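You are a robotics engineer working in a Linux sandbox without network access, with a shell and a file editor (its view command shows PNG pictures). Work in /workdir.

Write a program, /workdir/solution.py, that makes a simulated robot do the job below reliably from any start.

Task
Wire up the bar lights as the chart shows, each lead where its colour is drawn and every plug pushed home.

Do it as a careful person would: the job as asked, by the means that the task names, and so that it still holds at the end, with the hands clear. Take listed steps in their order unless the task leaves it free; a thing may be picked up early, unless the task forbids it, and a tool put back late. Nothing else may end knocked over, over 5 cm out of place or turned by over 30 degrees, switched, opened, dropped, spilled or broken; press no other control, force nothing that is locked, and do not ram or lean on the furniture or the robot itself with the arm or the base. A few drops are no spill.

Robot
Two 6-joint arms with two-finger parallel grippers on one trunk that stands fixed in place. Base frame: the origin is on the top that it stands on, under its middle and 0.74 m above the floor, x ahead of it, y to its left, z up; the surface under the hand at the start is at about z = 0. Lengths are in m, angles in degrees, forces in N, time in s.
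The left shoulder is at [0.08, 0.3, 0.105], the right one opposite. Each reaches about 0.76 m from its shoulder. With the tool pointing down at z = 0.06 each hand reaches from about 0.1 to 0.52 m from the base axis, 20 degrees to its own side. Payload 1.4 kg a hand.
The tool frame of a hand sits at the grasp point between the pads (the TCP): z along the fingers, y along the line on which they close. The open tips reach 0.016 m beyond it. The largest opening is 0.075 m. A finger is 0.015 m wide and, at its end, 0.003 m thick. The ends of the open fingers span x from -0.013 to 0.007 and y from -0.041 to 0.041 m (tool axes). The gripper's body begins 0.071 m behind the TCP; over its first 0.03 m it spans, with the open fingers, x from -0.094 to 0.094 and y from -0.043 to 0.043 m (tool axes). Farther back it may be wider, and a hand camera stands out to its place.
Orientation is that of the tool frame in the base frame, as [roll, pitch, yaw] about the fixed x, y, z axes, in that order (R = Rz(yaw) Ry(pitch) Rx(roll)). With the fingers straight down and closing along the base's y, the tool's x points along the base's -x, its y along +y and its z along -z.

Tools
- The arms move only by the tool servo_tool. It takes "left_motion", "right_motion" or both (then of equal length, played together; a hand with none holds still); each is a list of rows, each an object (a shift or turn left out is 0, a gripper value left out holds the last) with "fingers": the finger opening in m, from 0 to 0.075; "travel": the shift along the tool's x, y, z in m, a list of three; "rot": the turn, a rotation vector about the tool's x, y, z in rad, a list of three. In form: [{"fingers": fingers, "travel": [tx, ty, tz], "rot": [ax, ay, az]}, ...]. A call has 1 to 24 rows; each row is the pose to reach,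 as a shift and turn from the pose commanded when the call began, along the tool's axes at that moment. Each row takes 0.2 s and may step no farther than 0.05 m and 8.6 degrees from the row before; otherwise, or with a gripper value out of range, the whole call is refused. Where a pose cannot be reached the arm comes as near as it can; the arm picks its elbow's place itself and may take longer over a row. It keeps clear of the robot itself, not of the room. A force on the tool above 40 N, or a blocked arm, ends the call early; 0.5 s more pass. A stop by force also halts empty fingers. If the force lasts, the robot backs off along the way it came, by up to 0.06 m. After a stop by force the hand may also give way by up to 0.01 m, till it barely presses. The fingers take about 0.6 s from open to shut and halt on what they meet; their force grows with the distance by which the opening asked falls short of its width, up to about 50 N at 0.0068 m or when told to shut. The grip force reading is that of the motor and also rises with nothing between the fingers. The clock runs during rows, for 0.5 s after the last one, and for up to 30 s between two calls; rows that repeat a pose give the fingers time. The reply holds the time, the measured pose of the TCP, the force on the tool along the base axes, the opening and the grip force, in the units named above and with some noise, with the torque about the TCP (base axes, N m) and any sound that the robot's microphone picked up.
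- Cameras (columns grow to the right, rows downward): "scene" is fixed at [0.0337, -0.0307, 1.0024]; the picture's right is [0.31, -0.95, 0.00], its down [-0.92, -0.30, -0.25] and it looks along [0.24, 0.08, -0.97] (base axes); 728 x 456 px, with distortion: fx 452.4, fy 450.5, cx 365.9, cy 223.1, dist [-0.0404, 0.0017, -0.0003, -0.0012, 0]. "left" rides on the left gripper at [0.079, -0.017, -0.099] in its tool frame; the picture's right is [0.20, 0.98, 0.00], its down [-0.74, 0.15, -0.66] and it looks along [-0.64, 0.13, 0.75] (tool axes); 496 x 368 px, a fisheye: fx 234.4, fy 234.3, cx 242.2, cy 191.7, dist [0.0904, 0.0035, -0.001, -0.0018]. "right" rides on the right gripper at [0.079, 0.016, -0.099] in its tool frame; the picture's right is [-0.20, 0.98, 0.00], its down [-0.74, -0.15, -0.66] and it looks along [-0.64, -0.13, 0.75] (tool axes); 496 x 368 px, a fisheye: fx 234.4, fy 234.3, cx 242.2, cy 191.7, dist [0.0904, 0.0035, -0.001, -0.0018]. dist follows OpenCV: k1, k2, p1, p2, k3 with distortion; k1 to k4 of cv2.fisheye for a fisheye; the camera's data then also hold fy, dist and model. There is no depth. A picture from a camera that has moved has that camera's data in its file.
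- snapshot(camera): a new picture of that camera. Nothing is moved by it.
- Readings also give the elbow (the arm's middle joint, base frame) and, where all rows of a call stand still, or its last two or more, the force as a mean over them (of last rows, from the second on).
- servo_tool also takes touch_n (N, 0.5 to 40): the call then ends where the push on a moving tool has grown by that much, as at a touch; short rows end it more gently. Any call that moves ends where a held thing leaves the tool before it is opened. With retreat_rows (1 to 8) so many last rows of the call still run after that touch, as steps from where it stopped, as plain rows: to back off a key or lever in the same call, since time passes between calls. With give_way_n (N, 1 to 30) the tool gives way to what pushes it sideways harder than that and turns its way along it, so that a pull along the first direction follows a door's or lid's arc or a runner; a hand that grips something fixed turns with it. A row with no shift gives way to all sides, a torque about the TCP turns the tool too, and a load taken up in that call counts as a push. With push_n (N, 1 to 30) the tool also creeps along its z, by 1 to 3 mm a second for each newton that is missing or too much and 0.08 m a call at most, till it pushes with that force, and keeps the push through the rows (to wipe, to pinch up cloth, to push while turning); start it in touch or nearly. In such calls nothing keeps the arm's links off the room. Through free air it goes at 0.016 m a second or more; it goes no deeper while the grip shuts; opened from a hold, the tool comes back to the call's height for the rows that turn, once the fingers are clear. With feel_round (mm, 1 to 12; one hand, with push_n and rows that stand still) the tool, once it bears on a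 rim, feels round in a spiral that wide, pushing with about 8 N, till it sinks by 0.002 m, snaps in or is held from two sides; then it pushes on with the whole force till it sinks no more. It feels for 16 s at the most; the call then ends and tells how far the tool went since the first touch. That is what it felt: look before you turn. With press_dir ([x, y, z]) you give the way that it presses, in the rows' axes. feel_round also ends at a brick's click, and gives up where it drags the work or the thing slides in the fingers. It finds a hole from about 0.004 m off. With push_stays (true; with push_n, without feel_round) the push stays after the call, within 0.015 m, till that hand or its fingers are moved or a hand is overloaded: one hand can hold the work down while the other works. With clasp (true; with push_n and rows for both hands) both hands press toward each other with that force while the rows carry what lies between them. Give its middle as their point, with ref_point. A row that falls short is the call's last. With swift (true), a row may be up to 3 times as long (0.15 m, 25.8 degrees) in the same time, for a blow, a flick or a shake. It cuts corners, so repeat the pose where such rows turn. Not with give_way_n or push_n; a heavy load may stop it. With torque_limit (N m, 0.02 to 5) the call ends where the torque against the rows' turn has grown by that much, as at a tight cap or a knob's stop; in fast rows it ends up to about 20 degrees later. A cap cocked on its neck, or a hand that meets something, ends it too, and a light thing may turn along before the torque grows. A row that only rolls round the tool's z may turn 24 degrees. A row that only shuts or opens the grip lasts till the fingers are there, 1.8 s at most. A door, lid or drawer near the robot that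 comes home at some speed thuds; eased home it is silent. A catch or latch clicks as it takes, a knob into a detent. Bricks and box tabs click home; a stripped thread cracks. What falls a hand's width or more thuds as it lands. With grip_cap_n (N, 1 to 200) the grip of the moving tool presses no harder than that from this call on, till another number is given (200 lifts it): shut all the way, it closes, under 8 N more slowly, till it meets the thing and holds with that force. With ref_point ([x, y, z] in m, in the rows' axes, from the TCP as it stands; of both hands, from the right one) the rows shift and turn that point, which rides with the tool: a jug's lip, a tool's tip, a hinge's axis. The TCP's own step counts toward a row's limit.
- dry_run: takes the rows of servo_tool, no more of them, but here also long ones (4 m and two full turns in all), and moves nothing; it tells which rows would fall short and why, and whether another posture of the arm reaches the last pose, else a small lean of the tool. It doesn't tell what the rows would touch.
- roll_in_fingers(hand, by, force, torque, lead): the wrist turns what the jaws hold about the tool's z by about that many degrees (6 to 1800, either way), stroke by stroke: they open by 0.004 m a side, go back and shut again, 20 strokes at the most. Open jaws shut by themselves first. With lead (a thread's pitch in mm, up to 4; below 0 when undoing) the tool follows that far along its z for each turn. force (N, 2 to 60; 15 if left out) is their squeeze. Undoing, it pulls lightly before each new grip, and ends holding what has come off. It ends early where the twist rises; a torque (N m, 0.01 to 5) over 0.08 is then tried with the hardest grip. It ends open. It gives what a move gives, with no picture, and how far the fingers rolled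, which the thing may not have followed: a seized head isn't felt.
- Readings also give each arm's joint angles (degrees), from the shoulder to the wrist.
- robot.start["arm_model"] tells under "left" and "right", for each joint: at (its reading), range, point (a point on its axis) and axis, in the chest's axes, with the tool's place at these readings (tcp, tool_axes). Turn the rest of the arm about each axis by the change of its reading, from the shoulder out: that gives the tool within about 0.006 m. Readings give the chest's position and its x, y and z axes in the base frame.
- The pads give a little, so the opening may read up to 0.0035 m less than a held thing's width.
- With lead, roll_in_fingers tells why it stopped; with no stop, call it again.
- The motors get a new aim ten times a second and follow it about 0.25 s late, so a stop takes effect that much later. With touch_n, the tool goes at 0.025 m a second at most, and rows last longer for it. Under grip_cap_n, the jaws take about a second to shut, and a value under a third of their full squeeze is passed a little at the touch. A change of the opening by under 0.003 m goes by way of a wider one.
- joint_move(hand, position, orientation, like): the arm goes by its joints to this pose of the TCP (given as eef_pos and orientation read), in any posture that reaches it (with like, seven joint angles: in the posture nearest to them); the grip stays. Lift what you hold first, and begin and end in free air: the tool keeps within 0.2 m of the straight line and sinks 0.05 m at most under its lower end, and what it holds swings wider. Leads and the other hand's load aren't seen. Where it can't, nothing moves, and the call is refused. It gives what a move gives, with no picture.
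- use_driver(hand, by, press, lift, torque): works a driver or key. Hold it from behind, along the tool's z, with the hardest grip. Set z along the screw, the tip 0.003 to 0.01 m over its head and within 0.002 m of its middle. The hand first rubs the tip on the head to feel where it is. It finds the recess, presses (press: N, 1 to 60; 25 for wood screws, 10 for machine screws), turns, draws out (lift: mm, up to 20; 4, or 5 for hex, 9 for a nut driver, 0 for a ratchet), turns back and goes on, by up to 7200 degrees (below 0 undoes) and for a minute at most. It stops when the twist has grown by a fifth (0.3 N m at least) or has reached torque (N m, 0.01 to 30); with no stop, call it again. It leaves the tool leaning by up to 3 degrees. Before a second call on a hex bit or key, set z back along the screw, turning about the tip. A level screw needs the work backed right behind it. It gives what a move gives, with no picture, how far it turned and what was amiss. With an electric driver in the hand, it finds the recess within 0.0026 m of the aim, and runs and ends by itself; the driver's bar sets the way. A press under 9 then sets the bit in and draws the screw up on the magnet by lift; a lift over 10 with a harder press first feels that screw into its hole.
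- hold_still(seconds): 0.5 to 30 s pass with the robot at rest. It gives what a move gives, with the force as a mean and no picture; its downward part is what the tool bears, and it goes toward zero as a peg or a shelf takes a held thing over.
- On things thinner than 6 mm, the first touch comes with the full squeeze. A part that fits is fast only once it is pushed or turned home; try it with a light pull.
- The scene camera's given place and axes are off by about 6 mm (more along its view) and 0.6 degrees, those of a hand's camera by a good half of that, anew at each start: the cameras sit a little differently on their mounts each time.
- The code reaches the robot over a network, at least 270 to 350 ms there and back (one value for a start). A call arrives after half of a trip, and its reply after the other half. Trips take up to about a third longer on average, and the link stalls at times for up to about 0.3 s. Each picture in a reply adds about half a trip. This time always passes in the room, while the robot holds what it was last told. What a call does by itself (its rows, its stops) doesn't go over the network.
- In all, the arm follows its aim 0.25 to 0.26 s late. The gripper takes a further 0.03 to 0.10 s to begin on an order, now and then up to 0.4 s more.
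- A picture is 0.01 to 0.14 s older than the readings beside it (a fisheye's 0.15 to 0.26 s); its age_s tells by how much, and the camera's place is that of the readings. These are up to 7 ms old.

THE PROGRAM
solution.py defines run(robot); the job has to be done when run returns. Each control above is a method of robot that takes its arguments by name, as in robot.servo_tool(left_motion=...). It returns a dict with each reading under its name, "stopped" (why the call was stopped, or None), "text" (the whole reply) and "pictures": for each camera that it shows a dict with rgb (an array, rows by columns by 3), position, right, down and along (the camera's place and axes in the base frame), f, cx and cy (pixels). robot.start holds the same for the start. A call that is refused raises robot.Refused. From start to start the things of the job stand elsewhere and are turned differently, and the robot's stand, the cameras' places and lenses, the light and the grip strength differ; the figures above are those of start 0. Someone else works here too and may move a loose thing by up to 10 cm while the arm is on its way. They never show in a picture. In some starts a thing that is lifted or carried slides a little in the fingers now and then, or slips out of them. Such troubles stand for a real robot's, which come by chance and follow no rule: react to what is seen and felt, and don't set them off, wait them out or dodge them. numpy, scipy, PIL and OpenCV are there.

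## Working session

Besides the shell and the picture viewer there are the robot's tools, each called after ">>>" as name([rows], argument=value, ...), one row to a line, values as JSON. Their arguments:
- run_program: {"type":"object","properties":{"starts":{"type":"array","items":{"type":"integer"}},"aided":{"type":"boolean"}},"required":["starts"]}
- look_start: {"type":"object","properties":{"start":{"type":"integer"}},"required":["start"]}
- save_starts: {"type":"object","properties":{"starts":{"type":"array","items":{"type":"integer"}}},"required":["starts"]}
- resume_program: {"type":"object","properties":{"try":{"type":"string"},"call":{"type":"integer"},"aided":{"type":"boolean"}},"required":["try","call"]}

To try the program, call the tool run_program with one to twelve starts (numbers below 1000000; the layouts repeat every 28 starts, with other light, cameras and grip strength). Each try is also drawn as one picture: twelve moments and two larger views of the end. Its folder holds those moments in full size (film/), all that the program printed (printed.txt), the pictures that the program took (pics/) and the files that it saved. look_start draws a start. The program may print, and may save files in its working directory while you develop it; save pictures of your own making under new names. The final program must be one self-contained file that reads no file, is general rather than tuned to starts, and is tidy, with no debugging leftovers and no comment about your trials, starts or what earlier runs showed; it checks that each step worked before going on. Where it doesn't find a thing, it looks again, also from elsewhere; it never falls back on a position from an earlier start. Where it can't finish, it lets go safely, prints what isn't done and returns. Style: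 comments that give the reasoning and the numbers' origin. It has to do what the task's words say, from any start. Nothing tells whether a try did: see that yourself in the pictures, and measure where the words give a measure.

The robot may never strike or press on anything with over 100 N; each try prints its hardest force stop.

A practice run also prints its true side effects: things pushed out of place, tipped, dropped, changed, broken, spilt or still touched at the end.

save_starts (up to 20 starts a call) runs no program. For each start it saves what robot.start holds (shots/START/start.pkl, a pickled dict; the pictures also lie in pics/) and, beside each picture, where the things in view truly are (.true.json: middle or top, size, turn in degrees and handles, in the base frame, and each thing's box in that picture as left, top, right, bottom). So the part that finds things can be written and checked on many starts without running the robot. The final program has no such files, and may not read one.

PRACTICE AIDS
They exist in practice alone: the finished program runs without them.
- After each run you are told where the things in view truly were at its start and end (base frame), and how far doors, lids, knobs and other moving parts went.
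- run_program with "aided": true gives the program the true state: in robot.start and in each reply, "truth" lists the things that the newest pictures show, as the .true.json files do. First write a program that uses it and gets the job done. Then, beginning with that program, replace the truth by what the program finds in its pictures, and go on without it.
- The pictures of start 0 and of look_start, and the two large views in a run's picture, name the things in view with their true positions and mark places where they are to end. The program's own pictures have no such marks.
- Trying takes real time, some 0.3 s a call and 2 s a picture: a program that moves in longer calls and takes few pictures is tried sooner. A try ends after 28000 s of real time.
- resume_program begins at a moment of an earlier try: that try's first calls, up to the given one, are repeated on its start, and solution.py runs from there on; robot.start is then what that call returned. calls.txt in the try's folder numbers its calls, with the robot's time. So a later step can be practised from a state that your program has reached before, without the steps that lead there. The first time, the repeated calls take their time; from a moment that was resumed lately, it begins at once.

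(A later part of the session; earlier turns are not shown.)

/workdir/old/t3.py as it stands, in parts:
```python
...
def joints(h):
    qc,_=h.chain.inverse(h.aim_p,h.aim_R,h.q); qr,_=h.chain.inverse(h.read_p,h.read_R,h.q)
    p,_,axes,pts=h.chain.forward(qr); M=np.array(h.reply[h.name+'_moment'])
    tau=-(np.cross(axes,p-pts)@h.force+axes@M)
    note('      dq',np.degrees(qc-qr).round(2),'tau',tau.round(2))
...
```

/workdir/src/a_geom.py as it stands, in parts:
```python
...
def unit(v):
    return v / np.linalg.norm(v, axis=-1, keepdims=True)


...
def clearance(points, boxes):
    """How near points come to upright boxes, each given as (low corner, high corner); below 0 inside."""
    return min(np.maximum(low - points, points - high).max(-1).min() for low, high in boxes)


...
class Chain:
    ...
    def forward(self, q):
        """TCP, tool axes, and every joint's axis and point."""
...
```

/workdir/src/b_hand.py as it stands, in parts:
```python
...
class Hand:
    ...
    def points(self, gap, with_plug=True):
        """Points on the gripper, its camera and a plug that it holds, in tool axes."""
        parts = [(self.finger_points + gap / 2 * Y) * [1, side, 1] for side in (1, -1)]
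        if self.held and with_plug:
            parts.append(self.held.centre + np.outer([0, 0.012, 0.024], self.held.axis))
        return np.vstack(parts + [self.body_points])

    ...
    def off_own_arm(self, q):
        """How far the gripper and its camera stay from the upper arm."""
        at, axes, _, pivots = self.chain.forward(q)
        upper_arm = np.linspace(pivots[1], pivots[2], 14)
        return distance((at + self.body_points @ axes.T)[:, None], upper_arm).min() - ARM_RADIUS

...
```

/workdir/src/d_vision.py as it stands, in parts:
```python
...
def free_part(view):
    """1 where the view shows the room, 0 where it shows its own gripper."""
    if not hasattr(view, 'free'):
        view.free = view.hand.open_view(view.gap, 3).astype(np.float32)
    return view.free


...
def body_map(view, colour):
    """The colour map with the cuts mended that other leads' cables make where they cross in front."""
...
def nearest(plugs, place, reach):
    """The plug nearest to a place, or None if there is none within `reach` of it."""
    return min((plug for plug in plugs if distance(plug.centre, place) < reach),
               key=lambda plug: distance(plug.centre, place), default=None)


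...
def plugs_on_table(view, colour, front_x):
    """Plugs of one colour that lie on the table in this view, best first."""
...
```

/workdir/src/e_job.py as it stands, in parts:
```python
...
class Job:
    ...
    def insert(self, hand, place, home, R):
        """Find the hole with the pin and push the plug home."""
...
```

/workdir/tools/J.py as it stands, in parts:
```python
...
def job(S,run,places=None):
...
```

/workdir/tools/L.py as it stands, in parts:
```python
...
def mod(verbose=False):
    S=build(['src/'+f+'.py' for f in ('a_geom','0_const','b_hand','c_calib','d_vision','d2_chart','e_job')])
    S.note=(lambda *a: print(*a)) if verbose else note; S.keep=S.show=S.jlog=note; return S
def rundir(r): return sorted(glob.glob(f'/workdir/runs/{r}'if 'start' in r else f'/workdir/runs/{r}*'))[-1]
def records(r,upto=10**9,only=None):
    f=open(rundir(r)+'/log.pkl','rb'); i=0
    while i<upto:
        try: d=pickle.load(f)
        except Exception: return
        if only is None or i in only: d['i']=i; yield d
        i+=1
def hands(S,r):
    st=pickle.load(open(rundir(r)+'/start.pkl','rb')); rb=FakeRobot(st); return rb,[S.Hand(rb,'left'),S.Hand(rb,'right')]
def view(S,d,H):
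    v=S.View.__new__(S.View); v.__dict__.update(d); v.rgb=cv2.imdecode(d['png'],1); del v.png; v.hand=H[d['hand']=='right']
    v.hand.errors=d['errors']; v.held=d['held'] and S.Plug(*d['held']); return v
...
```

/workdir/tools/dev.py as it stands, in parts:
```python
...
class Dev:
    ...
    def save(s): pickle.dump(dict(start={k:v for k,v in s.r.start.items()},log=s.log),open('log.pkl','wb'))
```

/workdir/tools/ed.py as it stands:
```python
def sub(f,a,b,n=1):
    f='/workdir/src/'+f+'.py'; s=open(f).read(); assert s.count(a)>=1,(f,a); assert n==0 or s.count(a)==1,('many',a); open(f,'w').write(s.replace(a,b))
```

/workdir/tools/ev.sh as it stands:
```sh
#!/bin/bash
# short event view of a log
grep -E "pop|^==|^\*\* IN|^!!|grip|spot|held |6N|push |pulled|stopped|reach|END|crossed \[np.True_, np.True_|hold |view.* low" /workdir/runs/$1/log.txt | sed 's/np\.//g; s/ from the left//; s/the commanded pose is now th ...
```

View /workdir/v/a.png

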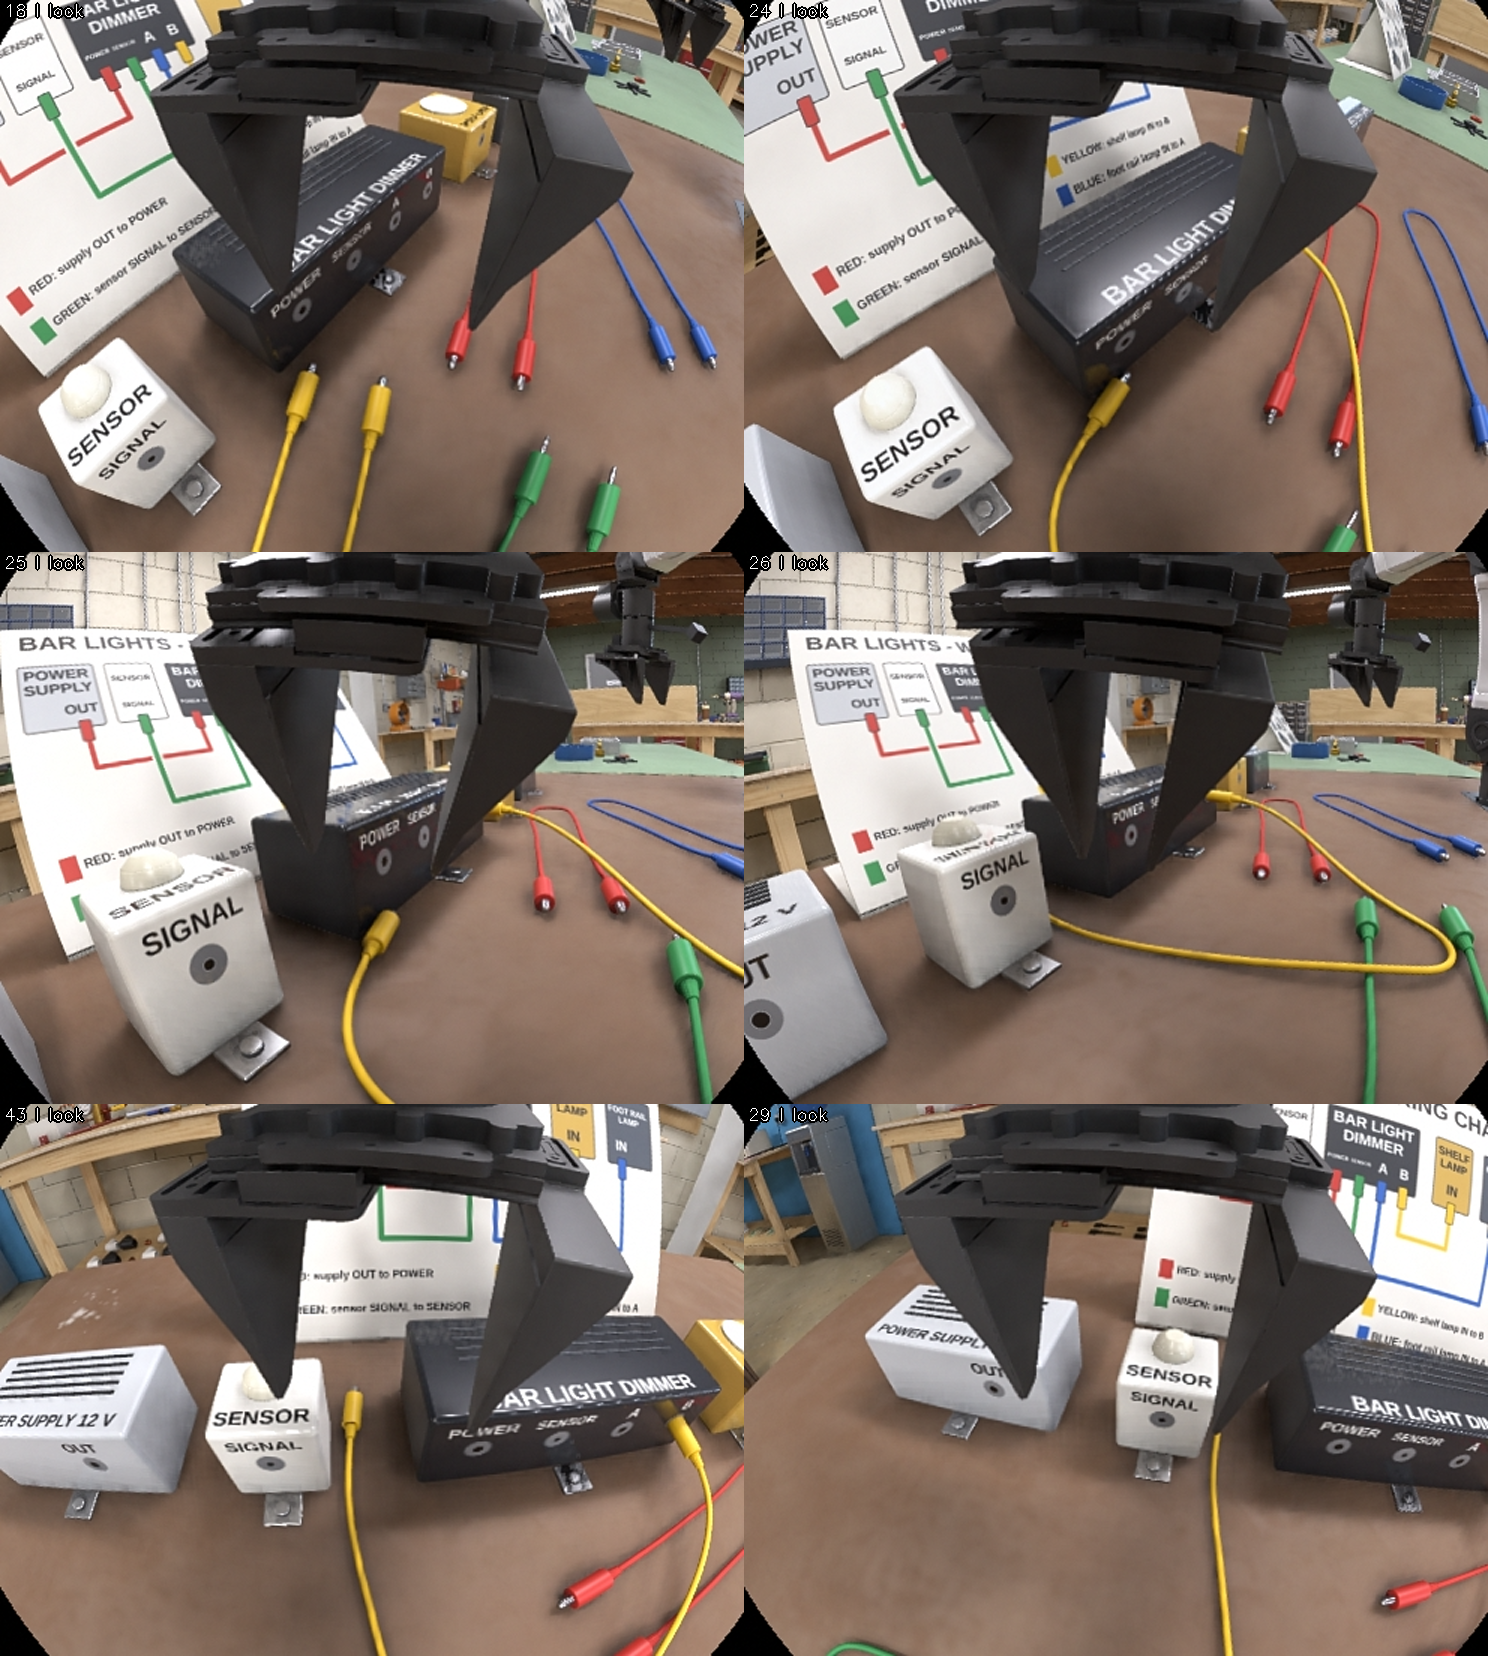

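```bash
cd /workdir && python3 - <<'E'
import json,glob
f=sorted(glob.glob('shots/20/**/*scene*.true.json',recursive=True))[0]
d=json.load(open(f))
for t in (d if isinstance(d,list) else d.get('things',d)):
    print({k:v for k,v in t.items() if k in('name','centre','size','top','turn')})
E
tools/ev.sh 024_start138 170 | grep -v "push 17.*True\|6N\|held True" | head -120
```

```text
{'name': 'red lead', 'centre': [0.376, -0.103, 0.002]}
{'name': 'red plug', 'centre': [0.321, 0.041, 0.007], 'size': [0.013, 0.013, 0.048]}
{'name': 'red plug', 'centre': [0.366, 0.051, 0.007], 'size': [0.013, 0.013, 0.048]}
{'name': 'green lead', 'centre': [0.257, 0.262, 0.002]}
{'name': 'green plug', 'centre': [0.241, 0.107, 0.007], 'size': [0.013, 0.013, 0.052]}
{'name': 'green plug', 'centre': [0.287, 0.109, 0.007], 'size': [0.013, 0.013, 0.052]}
{'name': 'yellow lead', 'centre': [0.344, 0.272, 0.002]}
{'name': 'yellow plug', 'centre': [0.384, 0.124, 0.007], 'size': [0.013, 0.013, 0.048]}
{'name': 'yellow plug', 'centre': [0.426, 0.142, 0.007], 'size': [0.013, 0.013, 0.048]}
{'name': 'blue lead', 'centre': [0.279, -0.174, 0.002]}
{'name': 'blue plug', 'centre': [0.184, -0.054, 0.007], 'size': [0.013, 0.013, 0.048]}
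{'name': 'blue plug', 'centre': [0.223, -0.031, 0.007], 'size': [0.013, 0.013, 0.048]}
{'name': 'wiring chart', 'centre': [0.686, 0.054, 0.133], 'size': [0.42, 0.193, 0.265]}
== socket 6 (yellow) try 0 plug [0.37 0.238 0.006] -98.995 
 grip left [-0.005, 35.0, 0.0, 0.0, 0.03] 0.0 trace 15 cov [] dip 0 v20 | hold [0.165 0. 0.013] 34.534 table 0.84 gap 11.6
** IN socket 6 (yellow) True
== socket 7 (yellow) try 0 plug [0.431 0.23 0.006] -46.538 
 grip left [-0.005, 35.0, 12.0, 0.0, 0.021] 0.24 trace 16 cov [] dip 0 v26 | hold [ 1.5 0. -2.1] 34.919 table -0.802 gap 11.5
** IN socket 7 (yellow) True
== socket 3 (red) try 0 plug [0.332 0.078 0.006] 56.606 
!! SETBACK the fingers didn't close on the plug alone
== socket 2 (green) try 0 plug [0.287 0.282 0.006] -93.206 
 grip left [-0.005, 35.0, -12.0, 0.0, 0.03] 0.09 trace 15 cov [] dip 0 v37 | hold [ 1.2 0. -2.1] 34.829 table 2.015 gap 11.5
 push 17 [-1.4 1.5 1.7] [4.5 0.3 0.9] False [-0.043 -0.134 -0.12 ]
 push 22 [-3. 0. 0.9] [ 5.2 -0.8 -1.5] True [ 0.088 -0.738 0.1 ]
** IN socket 2 (green) True
== socket 4 (green) try 0 plug [0.249 0.264 0.006] -91.697 
 grip left [-0.005, 35.0, 0.0, 0.0, 0.03] 0.0 trace 12 cov [] dip 0 v43 | hold [ 0.732 0. -0.012] 34.766 table 1.882 gap 11.4
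** IN socket 4 (green) True
== socket 8 (blue) try 0 plug [0.25 0.019 0.006] 86.402 
 grip right [-0.07, 20.0, 0.0, 0.0, 0.03] 4.23 trace 17 cov [] dip 0 v43 | hold [62.1 0. 19.3] 20.082 table 2.32 gap 3.0
 crossed [True_, True_] 0.06
 grip right [-0.008, 35.0, 0.0, 0.0, 0.03] 2.27 trace 13 cov [] dip 0 v56 | hold [ 4.6 0. -0.1] 35.224 table 1.901 gap 11.6
 spot [ 0.288 -0.04 0.006] 75.0 78.495 0.23
 crossed [True_, True_] 0.04
** IN socket 8 (blue) True
== socket 3 (red) try 1 plug [ 0.45 -0.139 0.006] 66.989 
 grip right [-0.142, 20.0, 0.0, 0.0, 0.021] 2.41 trace 46 cov [] dip 0 v56 | hold [126.5 0. 33.6] 21.253 table -0.208 gap 1.1
 crossed [True_, True_] 0.09
!! snagged blue
 grip left [-0.005, 35.0, 0.0, 0.0, 0.03] 0.09 trace 46 cov [-158] dip 0 v70 | hold [ 0.688 0. -0.087] 35.113 table -0.754 gap 11.4
 spot [ 0.328 -0.12 0.006] 0.0 -0.329 0.96
** IN socket 3 (red) True
== socket 1 (red) try 0 plug [0.246 0.049 0.006] 80.018 
 grip left [-0.054, 20.0, 0.0, 18.0, 0.03] 3.81 trace 35 cov [-24, -164] dip 0 v70 | hold [42.7 0. 14.4] 19.953 table 1.026 gap 2.7
 crossed [True_, True_] 0.06
 grip left [-0.054, 20.0, 0.0, 0.0, 0.021] 1.97 trace 46 cov [-2, -8, -14] dip 0 v70 | hold [46.5 0. 16.1] 19.646 table 1.771 gap 2.0
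 spot [0.288 0.14 0.006] -90.0 -116.271 0.46
 crossed [True_, True_] 0.06
 grip left [0.008, 20.0, 0.0, 0.0, 0.021] 4.29 trace 46 cov [0, -6, -64, -70, -144, -150] dip 0 v91 | hold [-17.9 0. 0.2] 20.12 table 3.783 gap 11.5
 spot [0.328 0.22 0.006] -75.0 -83.767 0.37
== socket 1 (red) try 3 plug [0.335 0.217 0.006] -76.111 
 grip left [-0.038, 20.0, 0.0, 0.0, 0.03] 1.74 trace 46 cov [-12, -18, -24, -128, -134, -170, -176, -182] dip 0 v91 | hold [30.7 0. 11.3] 19.744 table 0.739 gap 1.6
 crossed [True_, True_] 0.05
 spot [0.248 0.3 0.006] -75.0 -77.064 0.36
 ** call 329 597.4 ['heard: pop']
 grip left [-0.008, 35.0, 0.0, 0.0, 0.03] 1.4 trace 46 cov [-46, -52, -58] dip 0 v102 | hold [1.9 0. 2.6] 35.211 table 1.685 gap 11.7
!! SETBACK a plug was pulled out of its socket
== socket 5 (blue) try 0 plug [0.265 0.25 0.006] 113.359 
 grip right [-0.142, 20.0, 0.0, 0.0, 0.03] 2.4 trace 44 cov [] dip 0 v102 | hold [131.1 0. 36.4] 20.11 table 2.0 gap 1.9
 crossed [True_, True_] 0.09
 grip right [-0.054, 20.0, 0.0, 0.0, 0.03] 3.22 trace 20 cov [] dip 0 v102 | hold [46.1 0. 13.5] 20.471 table 2.971 gap 1.6
 spot [0.328 0.1 0.006] 0.0 38.033 0.34
 crossed [True_, True_] 0.03
 grip right [-0.005, 35.0, 0.0, 0.0, 0.03] 0.04 trace 16 cov [] dip 0 v124 | hold [-0.108 0. -0.075] 35.202 table 3.89 gap 11.4
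 spot [0.268 0.08 0.006] 30.0 31.32 0.19
** IN socket 5 (blue) True
== socket 3 (red) try 3 plug [0.381 0.32 0.006] 52.517 
 grip left [-0.038, 20.0, 0.0, 0.0, 0.03] 1.74 trace 23 cov [] dip 0 v124 | hold [30.8 0. 11.1] 20.077 table 0.215 gap 2.2
 grip left [-0.005, 35.0, 0.0, 0.0, 0.03] 0.83 trace 17 cov [-28, -34, -40, -46] dip 0 v136 | hold [ 0.951 0. -0.091] 35.142 table 0.583 gap 11.7
 spot [0.328 0.28 0.006] 30.0 31.443 0.3
** IN socket 3 (red) True
== socket 1 (red) try 5 plug [0.22 0.247 0.006] -133.86 
 grip left [-0.008, 6.0, 0.0, 0.0, 0.021] 1.73 trace 46 cov [-140, -146, -152] dip 0 v142 | hold [-2.7 0. 4.9] 6.052 table 1.503 gap 11.7
 crossed [True_, True_] 0.02
 grip left [-0.038, 20.0, 12.0, 18.0, 0.021] 2.78 trace 46 cov [10, 4, -2] dip 0 v142 | hold [30.9 0. 12.7] 15.497 table 1.099 gap 2.2
 spot [0.248 0.24 0.006] 0.0 -54.116 0.3
 crossed [True_, True_] 0.02
 spot [0.208 0.18 0.006] -15.0 -16.165 0.25
 ** call 507 883.9 ["left hand out of reach, approached as far as the arm can: row 1 (row 1: the arm would meet the robot's body; short by 0.004 m and 0.0 degrees)"]
!! SETBACK the fingers landed on something
== socket 1 (red) try 8 plug [0.213 0.18 0.006] -18.708 
 ** call 518 897.7 ["left hand out of reach, approached as far as the arm can: row 1 (row 1: the arm would meet the robot's body; short by 0.004 m and 0.0 degrees)"]
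!! SETBACK the fingers landed on something
== socket 1 (red) try 9 plug [0.213 0.18 0.006] -18.573 
 ** call 529 911.2 ["left hand out of reach, approached as far as the arm can: row 1 (row 1: the arm would meet the robot's body; short by 0.003 m and 1.0 degrees)"]
!! SETBACK the fingers landed on something
== socket 1 (red) try 10 plug [0.21 0.18 0.006] -18.17 
 ** call 540 924.9 ["left hand out of reach, approached as far as the arm can: row 1 (row 1: the arm would meet the robot's body; short by 0.005 m and 0.0 degrees)"]
!! SETBACK the fingers landed on something
== socket 1 (red) try 11 plug [0.213 0.18 0.006] -18.183 
 ** call 551 939.4 ["left hand out of reach, approached as far as the arm can: row 1 (row 1: the arm would meet the robot's body; short by 0.004 m and 1.0 degrees)"]
!! SETBACK the fingers landed on something
== socket 1 (red) try 12 plug [0.212 0.18 0.006] -18.711 
 ** call 564 955.5 ["left hand out of reach, approached as far as the arm can: row 2 (row 2: the arm would meet the robot's body; short by 0.009 m and 2.0 degrees)"]
!! SETBACK the fingers landed on something
== socket 1 (red) try 13 plug [0.211 0.179 0.006] -18.354 
 grip left [0.002, 20.0, 0.0, 0.0, 0.03] 1.41 trace 46 cov [] dip 0 v179 | hold [-7.9 0. 0.7] 19.94 table 1.465 gap 11.9
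 crossed [True_, True_] 0.03
 grip left [-0.005, 35.0, 0.0, 0.0, 0.03] 0.0 trace 46 cov [] dip 0 v185 | hold [1.355 0. 0.026] 34.757 table 1.505 gap 11.6
 spot [0.228 0.12 0.006] -15.0 -16.342 0.27
** IN socket 1 (red) True
== inspect
END real 1623.428 cpu 169.364 MB 919
```

```bash
cd /workdir && grep "push again\|taut" runs/024*/log.txt; grep -c "" runs/024*/printed.txt; cat tools/J.py; cat tools/trc.py
```

```text
runs/024_start132/printed.txt:11
runs/024_start133/printed.txt:0
runs/024_start135/printed.txt:0
runs/024_start136/printed.txt:1
runs/024_start137/printed.txt:1
runs/024_start138/printed.txt:8
import sys; sys.path.insert(0,'/workdir/tools')
from L import *
import re,ast,time
def job(S,run,places=None):
    rb,_=hands(S,run); J=S.Job(rb); X,Y,Z=np.eye(3)
    if places is None:
        m=re.findall(r'survey [\d.]+ (\[\[.*?\]\])',open(rundir(run)+'/log.txt').read())
        places=np.array(ast.literal_eval(m[-1]))/1000
    colours=('red','green','red','green','blue','yellow','yellow','blue')
    J.sockets=[S.Socket(*e) for e in zip(range(8),places,colours)]; J.front_x=np.median(places[:,0])
    for first,last,left,right,crown in S.DEVICES:
        x,_,z=places[first:last+1].mean(0); low=np.array([x,places[last,1]-right,-0.1]); high=np.array([x+0.12,places[first,1]+left,z+S.ABOVE_SOCKET])
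        J.devices+=[(low,high)]+[(low+0.012*X,high+crown*Z)]*(crown>0)
    J.devices.append((np.array([J.front_x+0.11,-1,-0.1]),np.array([2,1,0.3])))
    return J
import sys; sys.path.insert(0,'/workdir/tools')
from J import *
S=mod(); ims=[]; names=[]
for a in sys.argv[1:]:
    run,idx=a.split(':'); idx=[int(i) for i in idx.split(',')]; J=job(S,run)
    for d in records(run,max(idx)+1,set(idx)):
        v=view(S,d,J.hands); im=cv2.resize(v.rgb[...,::-1],None,fx=2,fy=2,interpolation=cv2.INTER_CUBIC)
        for c in S.COLOURS:
            for p in S.plugs_on_table(v,c,J.front_x):
                for k,q in enumerate(v.pixels(p.cable.path)): cv2.circle(im,tuple((q*2+0.5).round().astype(int)),2,(255,0,255) if (abs(p.cable.covered+0.022+0.004*k)<0.003).any() else (255,255,255),-1)
                cv2.line(im,*[tuple((q*2+0.5).round().astype(int)) for q in v.pixels(np.array([p.centre,p.front]))],(0,0,0),2)
        ims.append(im[::-1,::-1][200:]); names.append(f'{run} {d["i"]}')
mont(ims,3,'/workdir/v/a.png',0.55,names)
```

```bash
cd /workdir && grep -h "would meet" runs/*/log.txt | cut -c1-170 | sort | uniq | wc -l; grep -l "would meet" runs/*/log.txt; grep -n -B12 -A4 "call 507 \|call 564 " runs/024_start138/log.txt | cut -c1-220 | grep -v loose; python3 - <<'E'
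import sys; sys.path.insert(0,'/workdir/tools')
from J import *
S=mod(); 
np.set_printoptions(precision=3,suppress=True,linewidth=200)
J=job(S,'024_start138')
f=open(rundir('024_start138')+'/joints.pkl','rb')
while True:
    try: d=pickle.load(f)
    except: break
    if d['call'] in (506,507,518,529,564):
        h=J.hands[d['hand']=='right']; at,ax,_,piv=h.chain.forward(d['q'])
        print(d['call'],np.degrees(d['q']).round(0),'off arm',round(h.off_own_arm(d['q']),3),'tcp',at,'cam',at+ax@h.mount_p); print(piv)
print(J.hands[0].chain.points, np.degrees(J.hands[0].chain.low), np.degrees(J.hands[0].chain.high))
E
```

```text
51
runs/016_start4/log.txt
runs/019_start11/log.txt
runs/019_start6/log.txt
runs/020_start115/log.txt
runs/024_start138/log.txt
749-  grip left [-0.005, 35.0, 0.0, 0.0, 0.03] 0.08 trace 40 cov [] dip 0
750-  [view 152 l look c=502] [221.  176.1 113. ]
752-  grip left [-0.005, 35.0, 12.0, 0.0, 0.03] 0.09 trace 46 cov [] dip 0
753-  [view 153 l look c=504] [188.5 170.7  80.9]
755-   closer 0.95 0.0 [1.33  0.722] [-0.464 -0.   ] 0.867
756-  grip left [-0.005, 35.0, 12.0, 0.0, 0.03] 0.09 trace 46 cov [] dip 0
757-  low     t=882.2 c=505 p=[192.1 178.3  39.4] lag=[-0.2  0.5 -0.8] F=[-0.4 -1.4  2.6] gap=0.0296
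758-  [view 154 l low c=506] [191.6 178.4  40.4]
759-   closer 0.85 0.0 [1.372 0.007] [0.624 0.   ] 0.8
760:      ** call 507 883.9 ["left hand out of reach, approached as far as the arm can: row 1 (row 1: the arm would meet the robot's body; short by 0.004 m and 0.0 degrees)"]
761-  down    t=883.9 c=507 p=[192.  179.7  37.3] lag=[0. 0. 0.] F=[-0.6 -1.3  0.5] gap=0.0296
762-   tip [197.  181.7  21. ] off [-0.7 -3.1 15.1]
763-!! SETBACK the fingers landed on something
764-  [view 155 l look c=510] [187.8 169.7  84.4]
--
847-  grip left [0.002, 20.0, 0.0, 0.0, 0.03] 1.15 trace 46 cov [] dip 0
848-  [view 173 l look c=559] [205.1 181.2  78. ]
850-   closer 0.91 0.0 [-0.65 -1.42] [-0.411 -0.   ] 0.867
851-  grip left [-0.008, 35.0, 0.0, 0.0, 0.03] 1.36 trace 46 cov [] dip 0
852-  [view 174 l look c=561] [191.5 187.8  79.6]
854-   closer 0.92 0.0 [-0.584  0.843] [0.254 0.   ] 0.867
855-  low     t=953.6 c=562 p=[191.1 185.8  35.8] lag=[ 0.4 -0.2 -1.5] F=[0.9 1.8 2. ] gap=0.03
856-  [view 175 l low c=563] [190.8 185.9  36.1]
857-   closer 0.85 8.0 [ 1.145 -0.365] [ 0.9 -2.7] 0.9
858:      ** call 564 955.5 ["left hand out of reach, approached as far as the arm can: row 2 (row 2: the arm would meet the robot's body; short by 0.009 m and 2.0 degrees)"]
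859-  down    t=955.5 c=564 p=[191.8 185.6  32.5] lag=[0. 0. 0.] F=[-1.2  0.8  0.8] gap=0.03
860-   tip [195.4 184.3  15.8] off [-0.5  0.9 14.4]
861-!! SETBACK the fingers landed on something
862-  [view 176 l look c=567] [191.3 185.4  84.4]
507 [ 68. -32. 150.  43. 124.  39.] off arm 0.04 tcp [0.186 0.172 0.041] cam [0.063 0.191 0.069]
[[0.06  0.3   0.064]
 [0.067 0.282 0.105]
 [0.015 0.413 0.328]
 [0.106 0.185 0.268]
 [0.129 0.128 0.211]
 [0.137 0.161 0.17 ]]
518 [ 69. -33. 150.  44. 124.  39.] off arm 0.039 tcp [0.184 0.172 0.042] cam [0.06  0.193 0.069]
[[0.06  0.3   0.064]
 [0.067 0.281 0.105]
 [0.016 0.417 0.326]
 [0.103 0.187 0.267]
 [0.125 0.13  0.211]
 [0.134 0.163 0.17 ]]
529 [ 55. -45. 156.  38. 110.  30.] off arm 0.029 tcp [0.19  0.178 0.038] cam [0.069 0.204 0.07 ]
[[ 0.06   0.3    0.064]
 [ 0.071  0.284  0.105]
 [-0.035  0.437  0.292]
 [ 0.108  0.231  0.261]
 [ 0.149  0.172  0.218]
 [ 0.15   0.193  0.169]]
564 [ 56. -46. 156.  39. 110.  30.] off arm 0.028 tcp [0.188 0.179 0.038] cam [0.067 0.205 0.07 ]
[[ 0.06   0.3    0.064]
 [ 0.071  0.284  0.105]
 [-0.035  0.44   0.29 ]
 [ 0.106  0.233  0.261]
 [ 0.147  0.173  0.218]
 [ 0.148  0.194  0.17 ]]
[[0.06  0.3   0.064]
 [0.08  0.3   0.105]
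 [0.195 0.299 0.343]
 [0.447 0.297 0.349]
 [0.485 0.297 0.274]
 [0.445 0.297 0.24 ]] [-148.  -88.    2.  -88.    2. -118.] [173. 118. 175.  88. 178. 118.]
```

```bash
cd /workdir && python3 - <<'E'
import sys; sys.path.insert(0,'/workdir/tools')
from J import *
S=mod(); 
np.set_printoptions(precision=3,suppress=True,linewidth=200)
import os
for run in ['016_start4','019_start11','019_start6','020_start115','024_start138']:
    txt=open(rundir(run)+'/log.txt').read()
    calls={int(m[0]):m[1] for m in re.findall(r'\*\* call (\d+) [\d.]+ .*?(would meet[^;]*)',txt)}
    if not os.path.exists(rundir(run)+'/joints.pkl'): print(run,'no joints',calls); continue
    J=job(S,run)
    f=open(rundir(run)+'/joints.pkl','rb'); n=0
    while True:
        try: d=pickle.load(f)
        except: break
        if d['call'] in calls and n<6:
            n+=1
            h=J.hands[d['hand']=='right']; at,ax,_,piv=h.chain.forward(d['q'])
            print(run,d['call'],calls[d['call']],np.degrees(d['q']).round(0),'off arm',round(h.off_own_arm(d['q']),3),'tcp',at,'cam',at+ax@h.mount_p)
E
python3 -c "
from PIL import Image
im=Image.open('/workdir/start0/pics/000_scene.png'); im.resize((1456,912)).save('/workdir/v/a.png')"
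```

```text
016_start4 192 would meet the robot's body [  9. -32. 137.  56.  83. -23.] off arm 0.002 tcp [ 0.231 -0.268  0.084] cam [ 0.129 -0.313  0.15 ]
016_start4 194 would meet the robot's body [  9. -32. 137.  56.  83. -22.] off arm 0.002 tcp [ 0.231 -0.268  0.084] cam [ 0.129 -0.312  0.15 ]
016_start4 195 would meet the robot's body [  9. -32. 137.  56.  82. -22.] off arm 0.002 tcp [ 0.231 -0.267  0.084] cam [ 0.129 -0.312  0.15 ]
016_start4 306 would meet the robot's body [ 76.  58.  43.  49. 114.  59.] off arm 0.245 tcp [ 0.243 -0.267  0.032] cam [ 0.122 -0.243  0.07 ]
016_start4 307 would meet the robot's body [ 75.  58.  43.  49. 114.  59.] off arm 0.245 tcp [ 0.244 -0.267  0.033] cam [ 0.123 -0.243  0.071]
019_start11 367 would meet the robot's body [ 94.   7. 101.  54.  97.  12.] off arm 0.144 tcp [ 0.046 -0.036  0.107] cam [0.008 0.067 0.174]
019_start11 369 would meet the robot's body [ 94.   7. 101.  54.  97.  12.] off arm 0.144 tcp [ 0.046 -0.036  0.107] cam [0.009 0.066 0.174]
019_start11 373 would meet the robot's body [ 94.   7. 101.  54.  97.  12.] off arm 0.144 tcp [ 0.046 -0.036  0.107] cam [0.009 0.066 0.174]
019_start11 375 would meet the robot's body [ 94.   7. 101.  54.  97.  12.] off arm 0.144 tcp [ 0.046 -0.036  0.107] cam [0.008 0.067 0.174]
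019_start11 379 would meet the robot's body [ 94.   7. 101.  54.  97.  12.] off arm 0.144 tcp [ 0.046 -0.036  0.107] cam [0.009 0.066 0.174]
019_start11 381 would meet the robot's body [ 94.   7. 101.  54.  97.  12.] off arm 0.144 tcp [ 0.046 -0.036  0.107] cam [0.008 0.067 0.174]
019_start6 291 would meet the robot's body [ 87.  -0.  93.  72. 113.  65.] off arm 0.183 tcp [ 0.108 -0.007  0.177] cam [-0.006  0.02   0.23 ]
019_start6 293 would meet the robot's body [ 87.  -0.  93.  72. 113.  65.] off arm 0.183 tcp [ 0.107 -0.007  0.177] cam [-0.007  0.02   0.23 ]
019_start6 297 would meet the robot's body [ 87.  -0.  93.  72. 113.  65.] off arm 0.183 tcp [ 0.107 -0.008  0.177] cam [-0.007  0.019  0.23 ]
019_start6 299 would meet the robot's body [ 87.  -0.  93.  72. 113.  65.] off arm 0.183 tcp [ 0.107 -0.008  0.177] cam [-0.007  0.02   0.23 ]
020_start115 234 would meet the robot's body [ 15. -36. 133.  68.  76.  -5.] off arm -0.006 tcp [0.18  0.233 0.107] cam [0.083 0.272 0.182]
020_start115 236 would meet the robot's body [ 15. -36. 133.  68.  76.  -6.] off arm -0.006 tcp [0.18  0.233 0.107] cam [0.084 0.273 0.182]
024_start138 507 would meet the robot's body [ 68. -32. 150.  43. 124.  39.] off arm 0.04 tcp [0.186 0.172 0.041] cam [0.063 0.191 0.069]
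024_start138 518 would meet the robot's body [ 69. -33. 150.  44. 124.  39.] off arm 0.039 tcp [0.184 0.172 0.042] cam [0.06  0.193 0.069]
024_start138 529 would meet the robot's body [ 55. -45. 156.  38. 110.  30.] off arm 0.029 tcp [0.19  0.178 0.038] cam [0.069 0.204 0.07 ]
024_start138 540 would meet the robot's body [ 69. -33. 150.  44. 124.  39.] off arm 0.039 tcp [0.184 0.172 0.042] cam [0.061 0.193 0.069]
024_start138 551 would meet the robot's body [ 68. -32. 150.  43. 124.  39.] off arm 0.041 tcp [0.186 0.171 0.04 ] cam [0.062 0.191 0.068]
024_start138 564 would meet the robot's body [ 56. -46. 156.  39. 110.  30.] off arm 0.028 tcp [0.188 0.179 0.038] cam [0.067 0.205 0.07 ]
```

View /workdir/v/a.png

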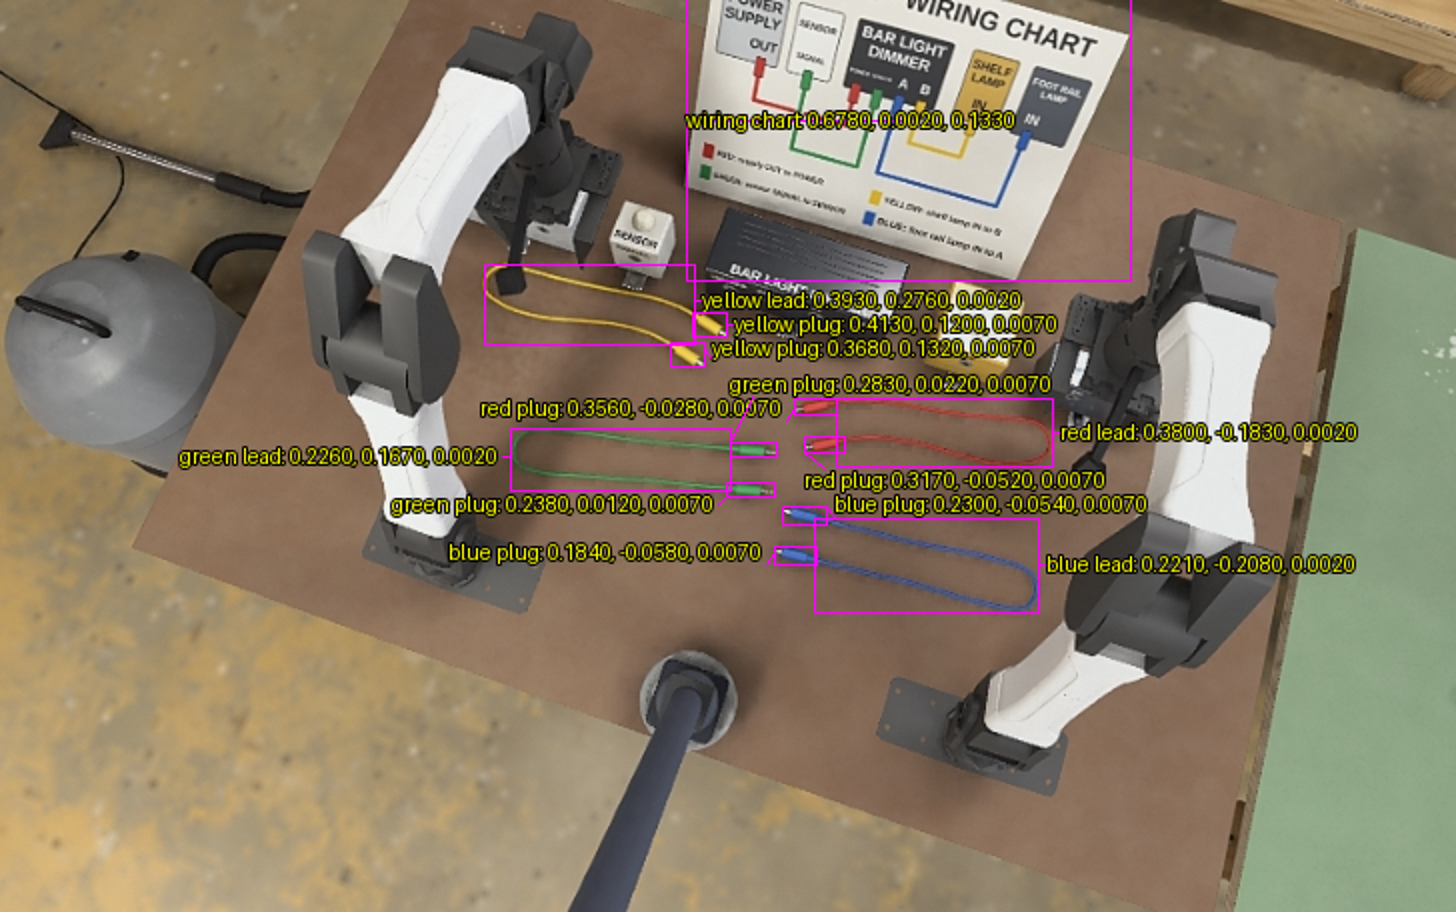

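```bash
cd /workdir && cp -r src old/src_024 && PYTHONPATH=tools python3 - <<'E'
from ed import sub
sub('a_geom','''def clearance(points, boxes):
    """How near points come to upright boxes, each given as (low corner, high corner); below 0 inside."""
    return min(np.maximum(low - points, points - high).max(-1).min() for low, high in boxes)
''','''def clearance(points, boxes, axis=None):
    """How near points come to upright boxes, each given as (low corner, high corner); below 0 inside."""
    return np.min([np.maximum(low - points, points - high).max(-1).min(axis) for low, high in boxes], axis=0)
''')
sub('d_vision','''def plugs_on_table(view, colour, front_x):
    """Plugs of one colour that lie on the table in this view, best first."""''','''def plugs_on_table(view, colour, devices):
    """Plugs of one colour that lie on the table in this view, best first. What shows on the boxes
    `devices` is left out, as a lamp and the chart have the leads' colours too."""''')
sub('d_vision','''    likely = ((spots - view.p) @ view.R[:, 2] > 0) & (reach < 0.5)
    likely &= (spots[:, 0] > 0.07) & (spots[:, 0] < front_x + 0.04)    # between the arms' feet and the devices
    likely &= (radius > 0.0036) & (radius < 0.016)               # a cable is 2 mm in radius
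''','''    likely = ((spots - view.p) @ view.R[:, 2] > 0) & (reach < 0.5) & (spots[:, 0] > 0.07)    # past the arms' feet
    likely &= (radius > 0.0036) & (radius < 0.016)               # a cable is 2 mm in radius
    likely &= clearance(np.linspace(spots, view.p, 40), devices, 0) > 0
''')
sub('e_job','''            seen = [plug for plug in plugs_on_table(view, colour, self.front_x)
                    if clearance(np.linspace(plug.centre, view.p, 40), self.devices) > 0
                    and all(np.linalg.norm(np.cross(unit(plug.centre - view.p), decoy - view.p)) > 0.016
                            for decoy in decoys)]''','''            seen = [plug for plug in plugs_on_table(view, colour, self.devices)
                    if all(np.linalg.norm(np.cross(unit(plug.centre - view.p), decoy - view.p)) > 0.016
                           for decoy in decoys)]''')
sub('e_job','''        posts = [hand.chain.points[0] for hand in self.hands] + [0.1 * Z]
        return (self.devices + [(post - [0.06, 0.06, 0.2], post + [0.06, 0.06, 0.2]) for post in posts]
''','''        feet = [hand.chain.points[0] for hand in self.hands]
        return (self.devices + [(post - [0.06, 0.06, 0.2], post + [0.06, 0.06, 0.2]) for post in feet + [0.1 * Z]]
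                + [(foot - [0.055, 0.115, 0.2], foot + [0.055, 0.115, 0]) for foot in feet]
''')
sub('e_job','''        """The devices and the chart behind them, the arms' feet and the scene camera's mast, and the
        plugs in place with the start of their cables."""''','''        """The devices and the chart behind them, the arms' feet with their plates, the scene camera's
        mast, and the plugs in place with the start of their cables."""''')
E
sed -i 's/S.plugs_on_table(v,c,J.front_x)/S.plugs_on_table(v,c,J.devices)/' tools/trc.py
cat > /tmp/cmp.py <<'E'
import sys; sys.path.insert(0,'/workdir/tools')
from J import *
from multiprocessing import Pool
def one(run):
    S=mod(); J=job(S,run); out=[]; n=0; good=0
    for d in records(run):
        if d['tag']=='survey' or not d['truth'] or d['i']%2: continue
        v=view(S,d,J.hands); n+=1
        for c in S.COLOURS:
            T=[np.array(t[1]) for t in d['truth'] if c in t[0]]
            for p in S.plugs_on_table(v,c,J.devices):
                # ray distance to a true plug
                off=min([np.linalg.norm(np.cross(S.unit(p.centre-v.p),t-v.p)) for t in T] or [1])
                if off>0.016:
                    if p.centre[0]>J.front_x-0.01: out.append((d['i'],c,(p.centre*1000).round().tolist(),round(p.score,2)))
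                else:
                    good+=1
    return run,n,good,out
with Pool(4) as P:
    for r in P.imap(one,sys.argv[1:]): print(*r)
E
nproc; time python3 /tmp/cmp.py 024_start132 024_start133 024_start135 024_start136 024_start137 021_start125 021_start126 021_start127
```

```text
2
024_start132 94 239 [(22, 'yellow', [450.0, 29.0, 6.0], 0.63), (36, 'yellow', [477.0, 179.0, 6.0], 0.65), (60, 'yellow', [481.0, 183.0, 6.0], 0.7), (140, 'yellow', [486.0, 177.0, 6.0], 0.71), (160, 'yellow', [466.0, 176.0, 6.0], 0.66), (174, 'green', [473.0, 161.0, 6.0], 0.64)]
024_start133 38 72 [(22, 'yellow', [449.0, 21.0, 6.0], 0.66), (26, 'yellow', [464.0, -258.0, 6.0], 0.62), (40, 'yellow', [447.0, -261.0, 6.0], 0.62)]
024_start135 45 112 [(40, 'yellow', [448.0, 76.0, 6.0], 0.66), (46, 'yellow', [446.0, 23.0, 6.0], 0.63), (54, 'yellow', [440.0, 51.0, 6.0], 0.73), (60, 'yellow', [446.0, 33.0, 6.0], 0.62), (72, 'yellow', [447.0, 19.0, 6.0], 0.76), (76, 'yellow', [447.0, 4.0, 6.0], 0.63), (80, 'yellow', [448.0, -18.0, 6.0], 0.6), (100, 'yellow', [447.0, 43.0, 6.0], 0.78), (108, 'yellow', [452.0, 74.0, 6.0], 0.82), (112, 'yellow', [444.0, -5.0, 6.0], 0.66), (114, 'yellow', [444.0, -2.0, 6.0], 0.64)]
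024_start136 38 97 [(28, 'red', [453.0, 33.0, 6.0], 0.64)]
024_start137 43 71 [(26, 'yellow', [454.0, -97.0, 6.0], 0.78), (34, 'yellow', [449.0, 79.0, 6.0], 0.64), (40, 'yellow', [472.0, -64.0, 6.0], 0.65), (40, 'yellow', [492.0, -67.0, 6.0], 0.64), (56, 'green', [444.0, 183.0, 6.0], 0.6), (60, 'yellow', [446.0, -90.0, 6.0], 0.76), (60, 'yellow', [459.0, -157.0, 6.0], 0.76), (74, 'blue', [476.0, -204.0, 6.0], 0.7), (78, 'yellow', [442.0, 73.0, 6.0], 0.63), (80, 'yellow', [450.0, -142.0, 6.0], 0.64), (82, 'yellow', [451.0, -147.0, 6.0], 0.64), (86, 'yellow', [443.0, 86.0, 6.0], 0.7), (86, 'yellow', [450.0, -98.0, 6.0], 0.68), (88, 'yellow', [453.0, -150.0, 6.0], 0.72), (102, 'yellow', [454.0, -148.0, 6.0], 0.66)]
021_start125 38 106 [(58, 'yellow', [450.0, 30.0, 6.0], 0.63), (64, 'yellow', [478.0, -110.0, 6.0], 0.61), (66, 'yellow', [506.0, -121.0, 6.0], 0.72), (66, 'yellow', [440.0, -72.0, 6.0], 0.7), (72, 'yellow', [473.0, -121.0, 6.0], 0.64), (86, 'green', [447.0, 98.0, 6.0], 0.62)]
021_start126 42 92 [(38, 'red', [455.0, -4.0, 6.0], 0.61), (52, 'blue', [454.0, -161.0, 6.0], 0.65), (88, 'green', [444.0, -15.0, 6.0], 0.67), (92, 'green', [455.0, -25.0, 6.0], 0.64)]
021_start127 56 148 [(50, 'green', [448.0, 31.0, 6.0], 0.63), (56, 'green', [448.0, 16.0, 6.0], 0.64), (68, 'green', [449.0, 1.0, 6.0], 0.7), (74, 'green', [448.0, -37.0, 6.0], 0.66), (80, 'green', [447.0, 26.0, 6.0], 0.64), (82, 'green', [450.0, -15.0, 6.0], 0.67), (84, 'green', [455.0, 19.0, 6.0], 0.63), (98, 'yellow', [451.0, -71.0, 6.0], 0.73), (100, 'red', [455.0, 97.0, 6.0], 0.66), (104, 'yellow', [447.0, -64.0, 6.0], 0.64), (114, 'yellow', [454.0, 85.0, 6.0], 0.88), (114, 'yellow', [451.0, 113.0, 6.0], 0.66), (114, 'yellow', [450.0, 135.0, 6.0], 0.63)]
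real	1m29.066s
user	2m32.341s
sys	0m4.441s
```

```bash
cd /workdir && PYTHONPATH=tools python3 - <<'E'
from ed import sub
sub('d_vision','''    likely &= clearance(np.linspace(spots, view.p, 40), devices, 0) > 0
''','''    likely &= in_sight(spots)
''')
sub('d_vision','''    mask = body_map(view, colour) * free_part(view) > 0.5
''','''    def in_sight(places):
        return clearance(np.linspace(places, view.p, 40), devices, 0) > 0

    mask = body_map(view, colour) * free_part(view) > 0.5
''')
sub('d_vision','''        if share > 0.45 and fits.max() > 0.6 and all(np.linalg.norm(c - p.centre) > 0.01 for p in plugs):
''','''        if share > 0.45 and fits.max() > 0.6 and in_sight(c) and not nearest(plugs, c, 0.01):
''')
E
sed -i 's/Pool(4)/Pool(2)/' /tmp/cmp.py; time python3 /tmp/cmp.py 024_start132 024_start133 024_start135 024_start136 024_start137 021_start125 021_start126 021_start127
```

```text
024_start132 94 226 [(22, 'yellow', [450.0, 29.0, 6.0], 0.63), (36, 'yellow', [477.0, 179.0, 6.0], 0.65), (60, 'yellow', [481.0, 183.0, 6.0], 0.7), (140, 'yellow', [486.0, 177.0, 6.0], 0.71), (160, 'yellow', [466.0, 176.0, 6.0], 0.66)]
024_start133 38 67 [(40, 'yellow', [447.0, -261.0, 6.0], 0.62)]
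024_start135 45 111 [(40, 'yellow', [448.0, 76.0, 6.0], 0.66), (46, 'yellow', [446.0, 23.0, 6.0], 0.63), (54, 'yellow', [440.0, 51.0, 6.0], 0.73), (60, 'yellow', [446.0, 33.0, 6.0], 0.62), (72, 'yellow', [447.0, 19.0, 6.0], 0.76), (76, 'yellow', [447.0, 4.0, 6.0], 0.63), (80, 'yellow', [448.0, -18.0, 6.0], 0.6), (100, 'yellow', [447.0, 43.0, 6.0], 0.78), (112, 'yellow', [444.0, -5.0, 6.0], 0.66), (114, 'yellow', [444.0, -2.0, 6.0], 0.64)]
024_start136 38 91 []
024_start137 43 69 [(40, 'yellow', [472.0, -64.0, 6.0], 0.65), (40, 'yellow', [492.0, -67.0, 6.0], 0.64), (56, 'green', [444.0, 183.0, 6.0], 0.6), (60, 'yellow', [446.0, -90.0, 6.0], 0.76), (74, 'blue', [476.0, -204.0, 6.0], 0.7), (78, 'yellow', [442.0, 73.0, 6.0], 0.63), (86, 'yellow', [443.0, 86.0, 6.0], 0.7)]
021_start125 38 103 [(58, 'yellow', [450.0, 30.0, 6.0], 0.63), (64, 'yellow', [478.0, -110.0, 6.0], 0.61), (66, 'yellow', [506.0, -121.0, 6.0], 0.72), (66, 'yellow', [440.0, -72.0, 6.0], 0.7), (72, 'yellow', [473.0, -121.0, 6.0], 0.64), (86, 'green', [447.0, 98.0, 6.0], 0.62)]
021_start126 42 91 [(88, 'green', [444.0, -15.0, 6.0], 0.67)]
021_start127 56 142 [(50, 'green', [448.0, 31.0, 6.0], 0.63), (56, 'green', [448.0, 16.0, 6.0], 0.64), (68, 'green', [449.0, 1.0, 6.0], 0.7), (74, 'green', [448.0, -37.0, 6.0], 0.66), (80, 'green', [447.0, 26.0, 6.0], 0.64), (82, 'green', [450.0, -15.0, 6.0], 0.67), (104, 'yellow', [447.0, -64.0, 6.0], 0.64), (114, 'yellow', [450.0, 135.0, 6.0], 0.63)]
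real	1m29.094s
user	2m31.708s
sys	0m3.209s
```

```bash
cd /workdir && python3 tools/trc.py 024_start135:40,72,100 024_start137:40,60 021_start125:66,72 021_start127:68,82
```

```text
(no output)
```

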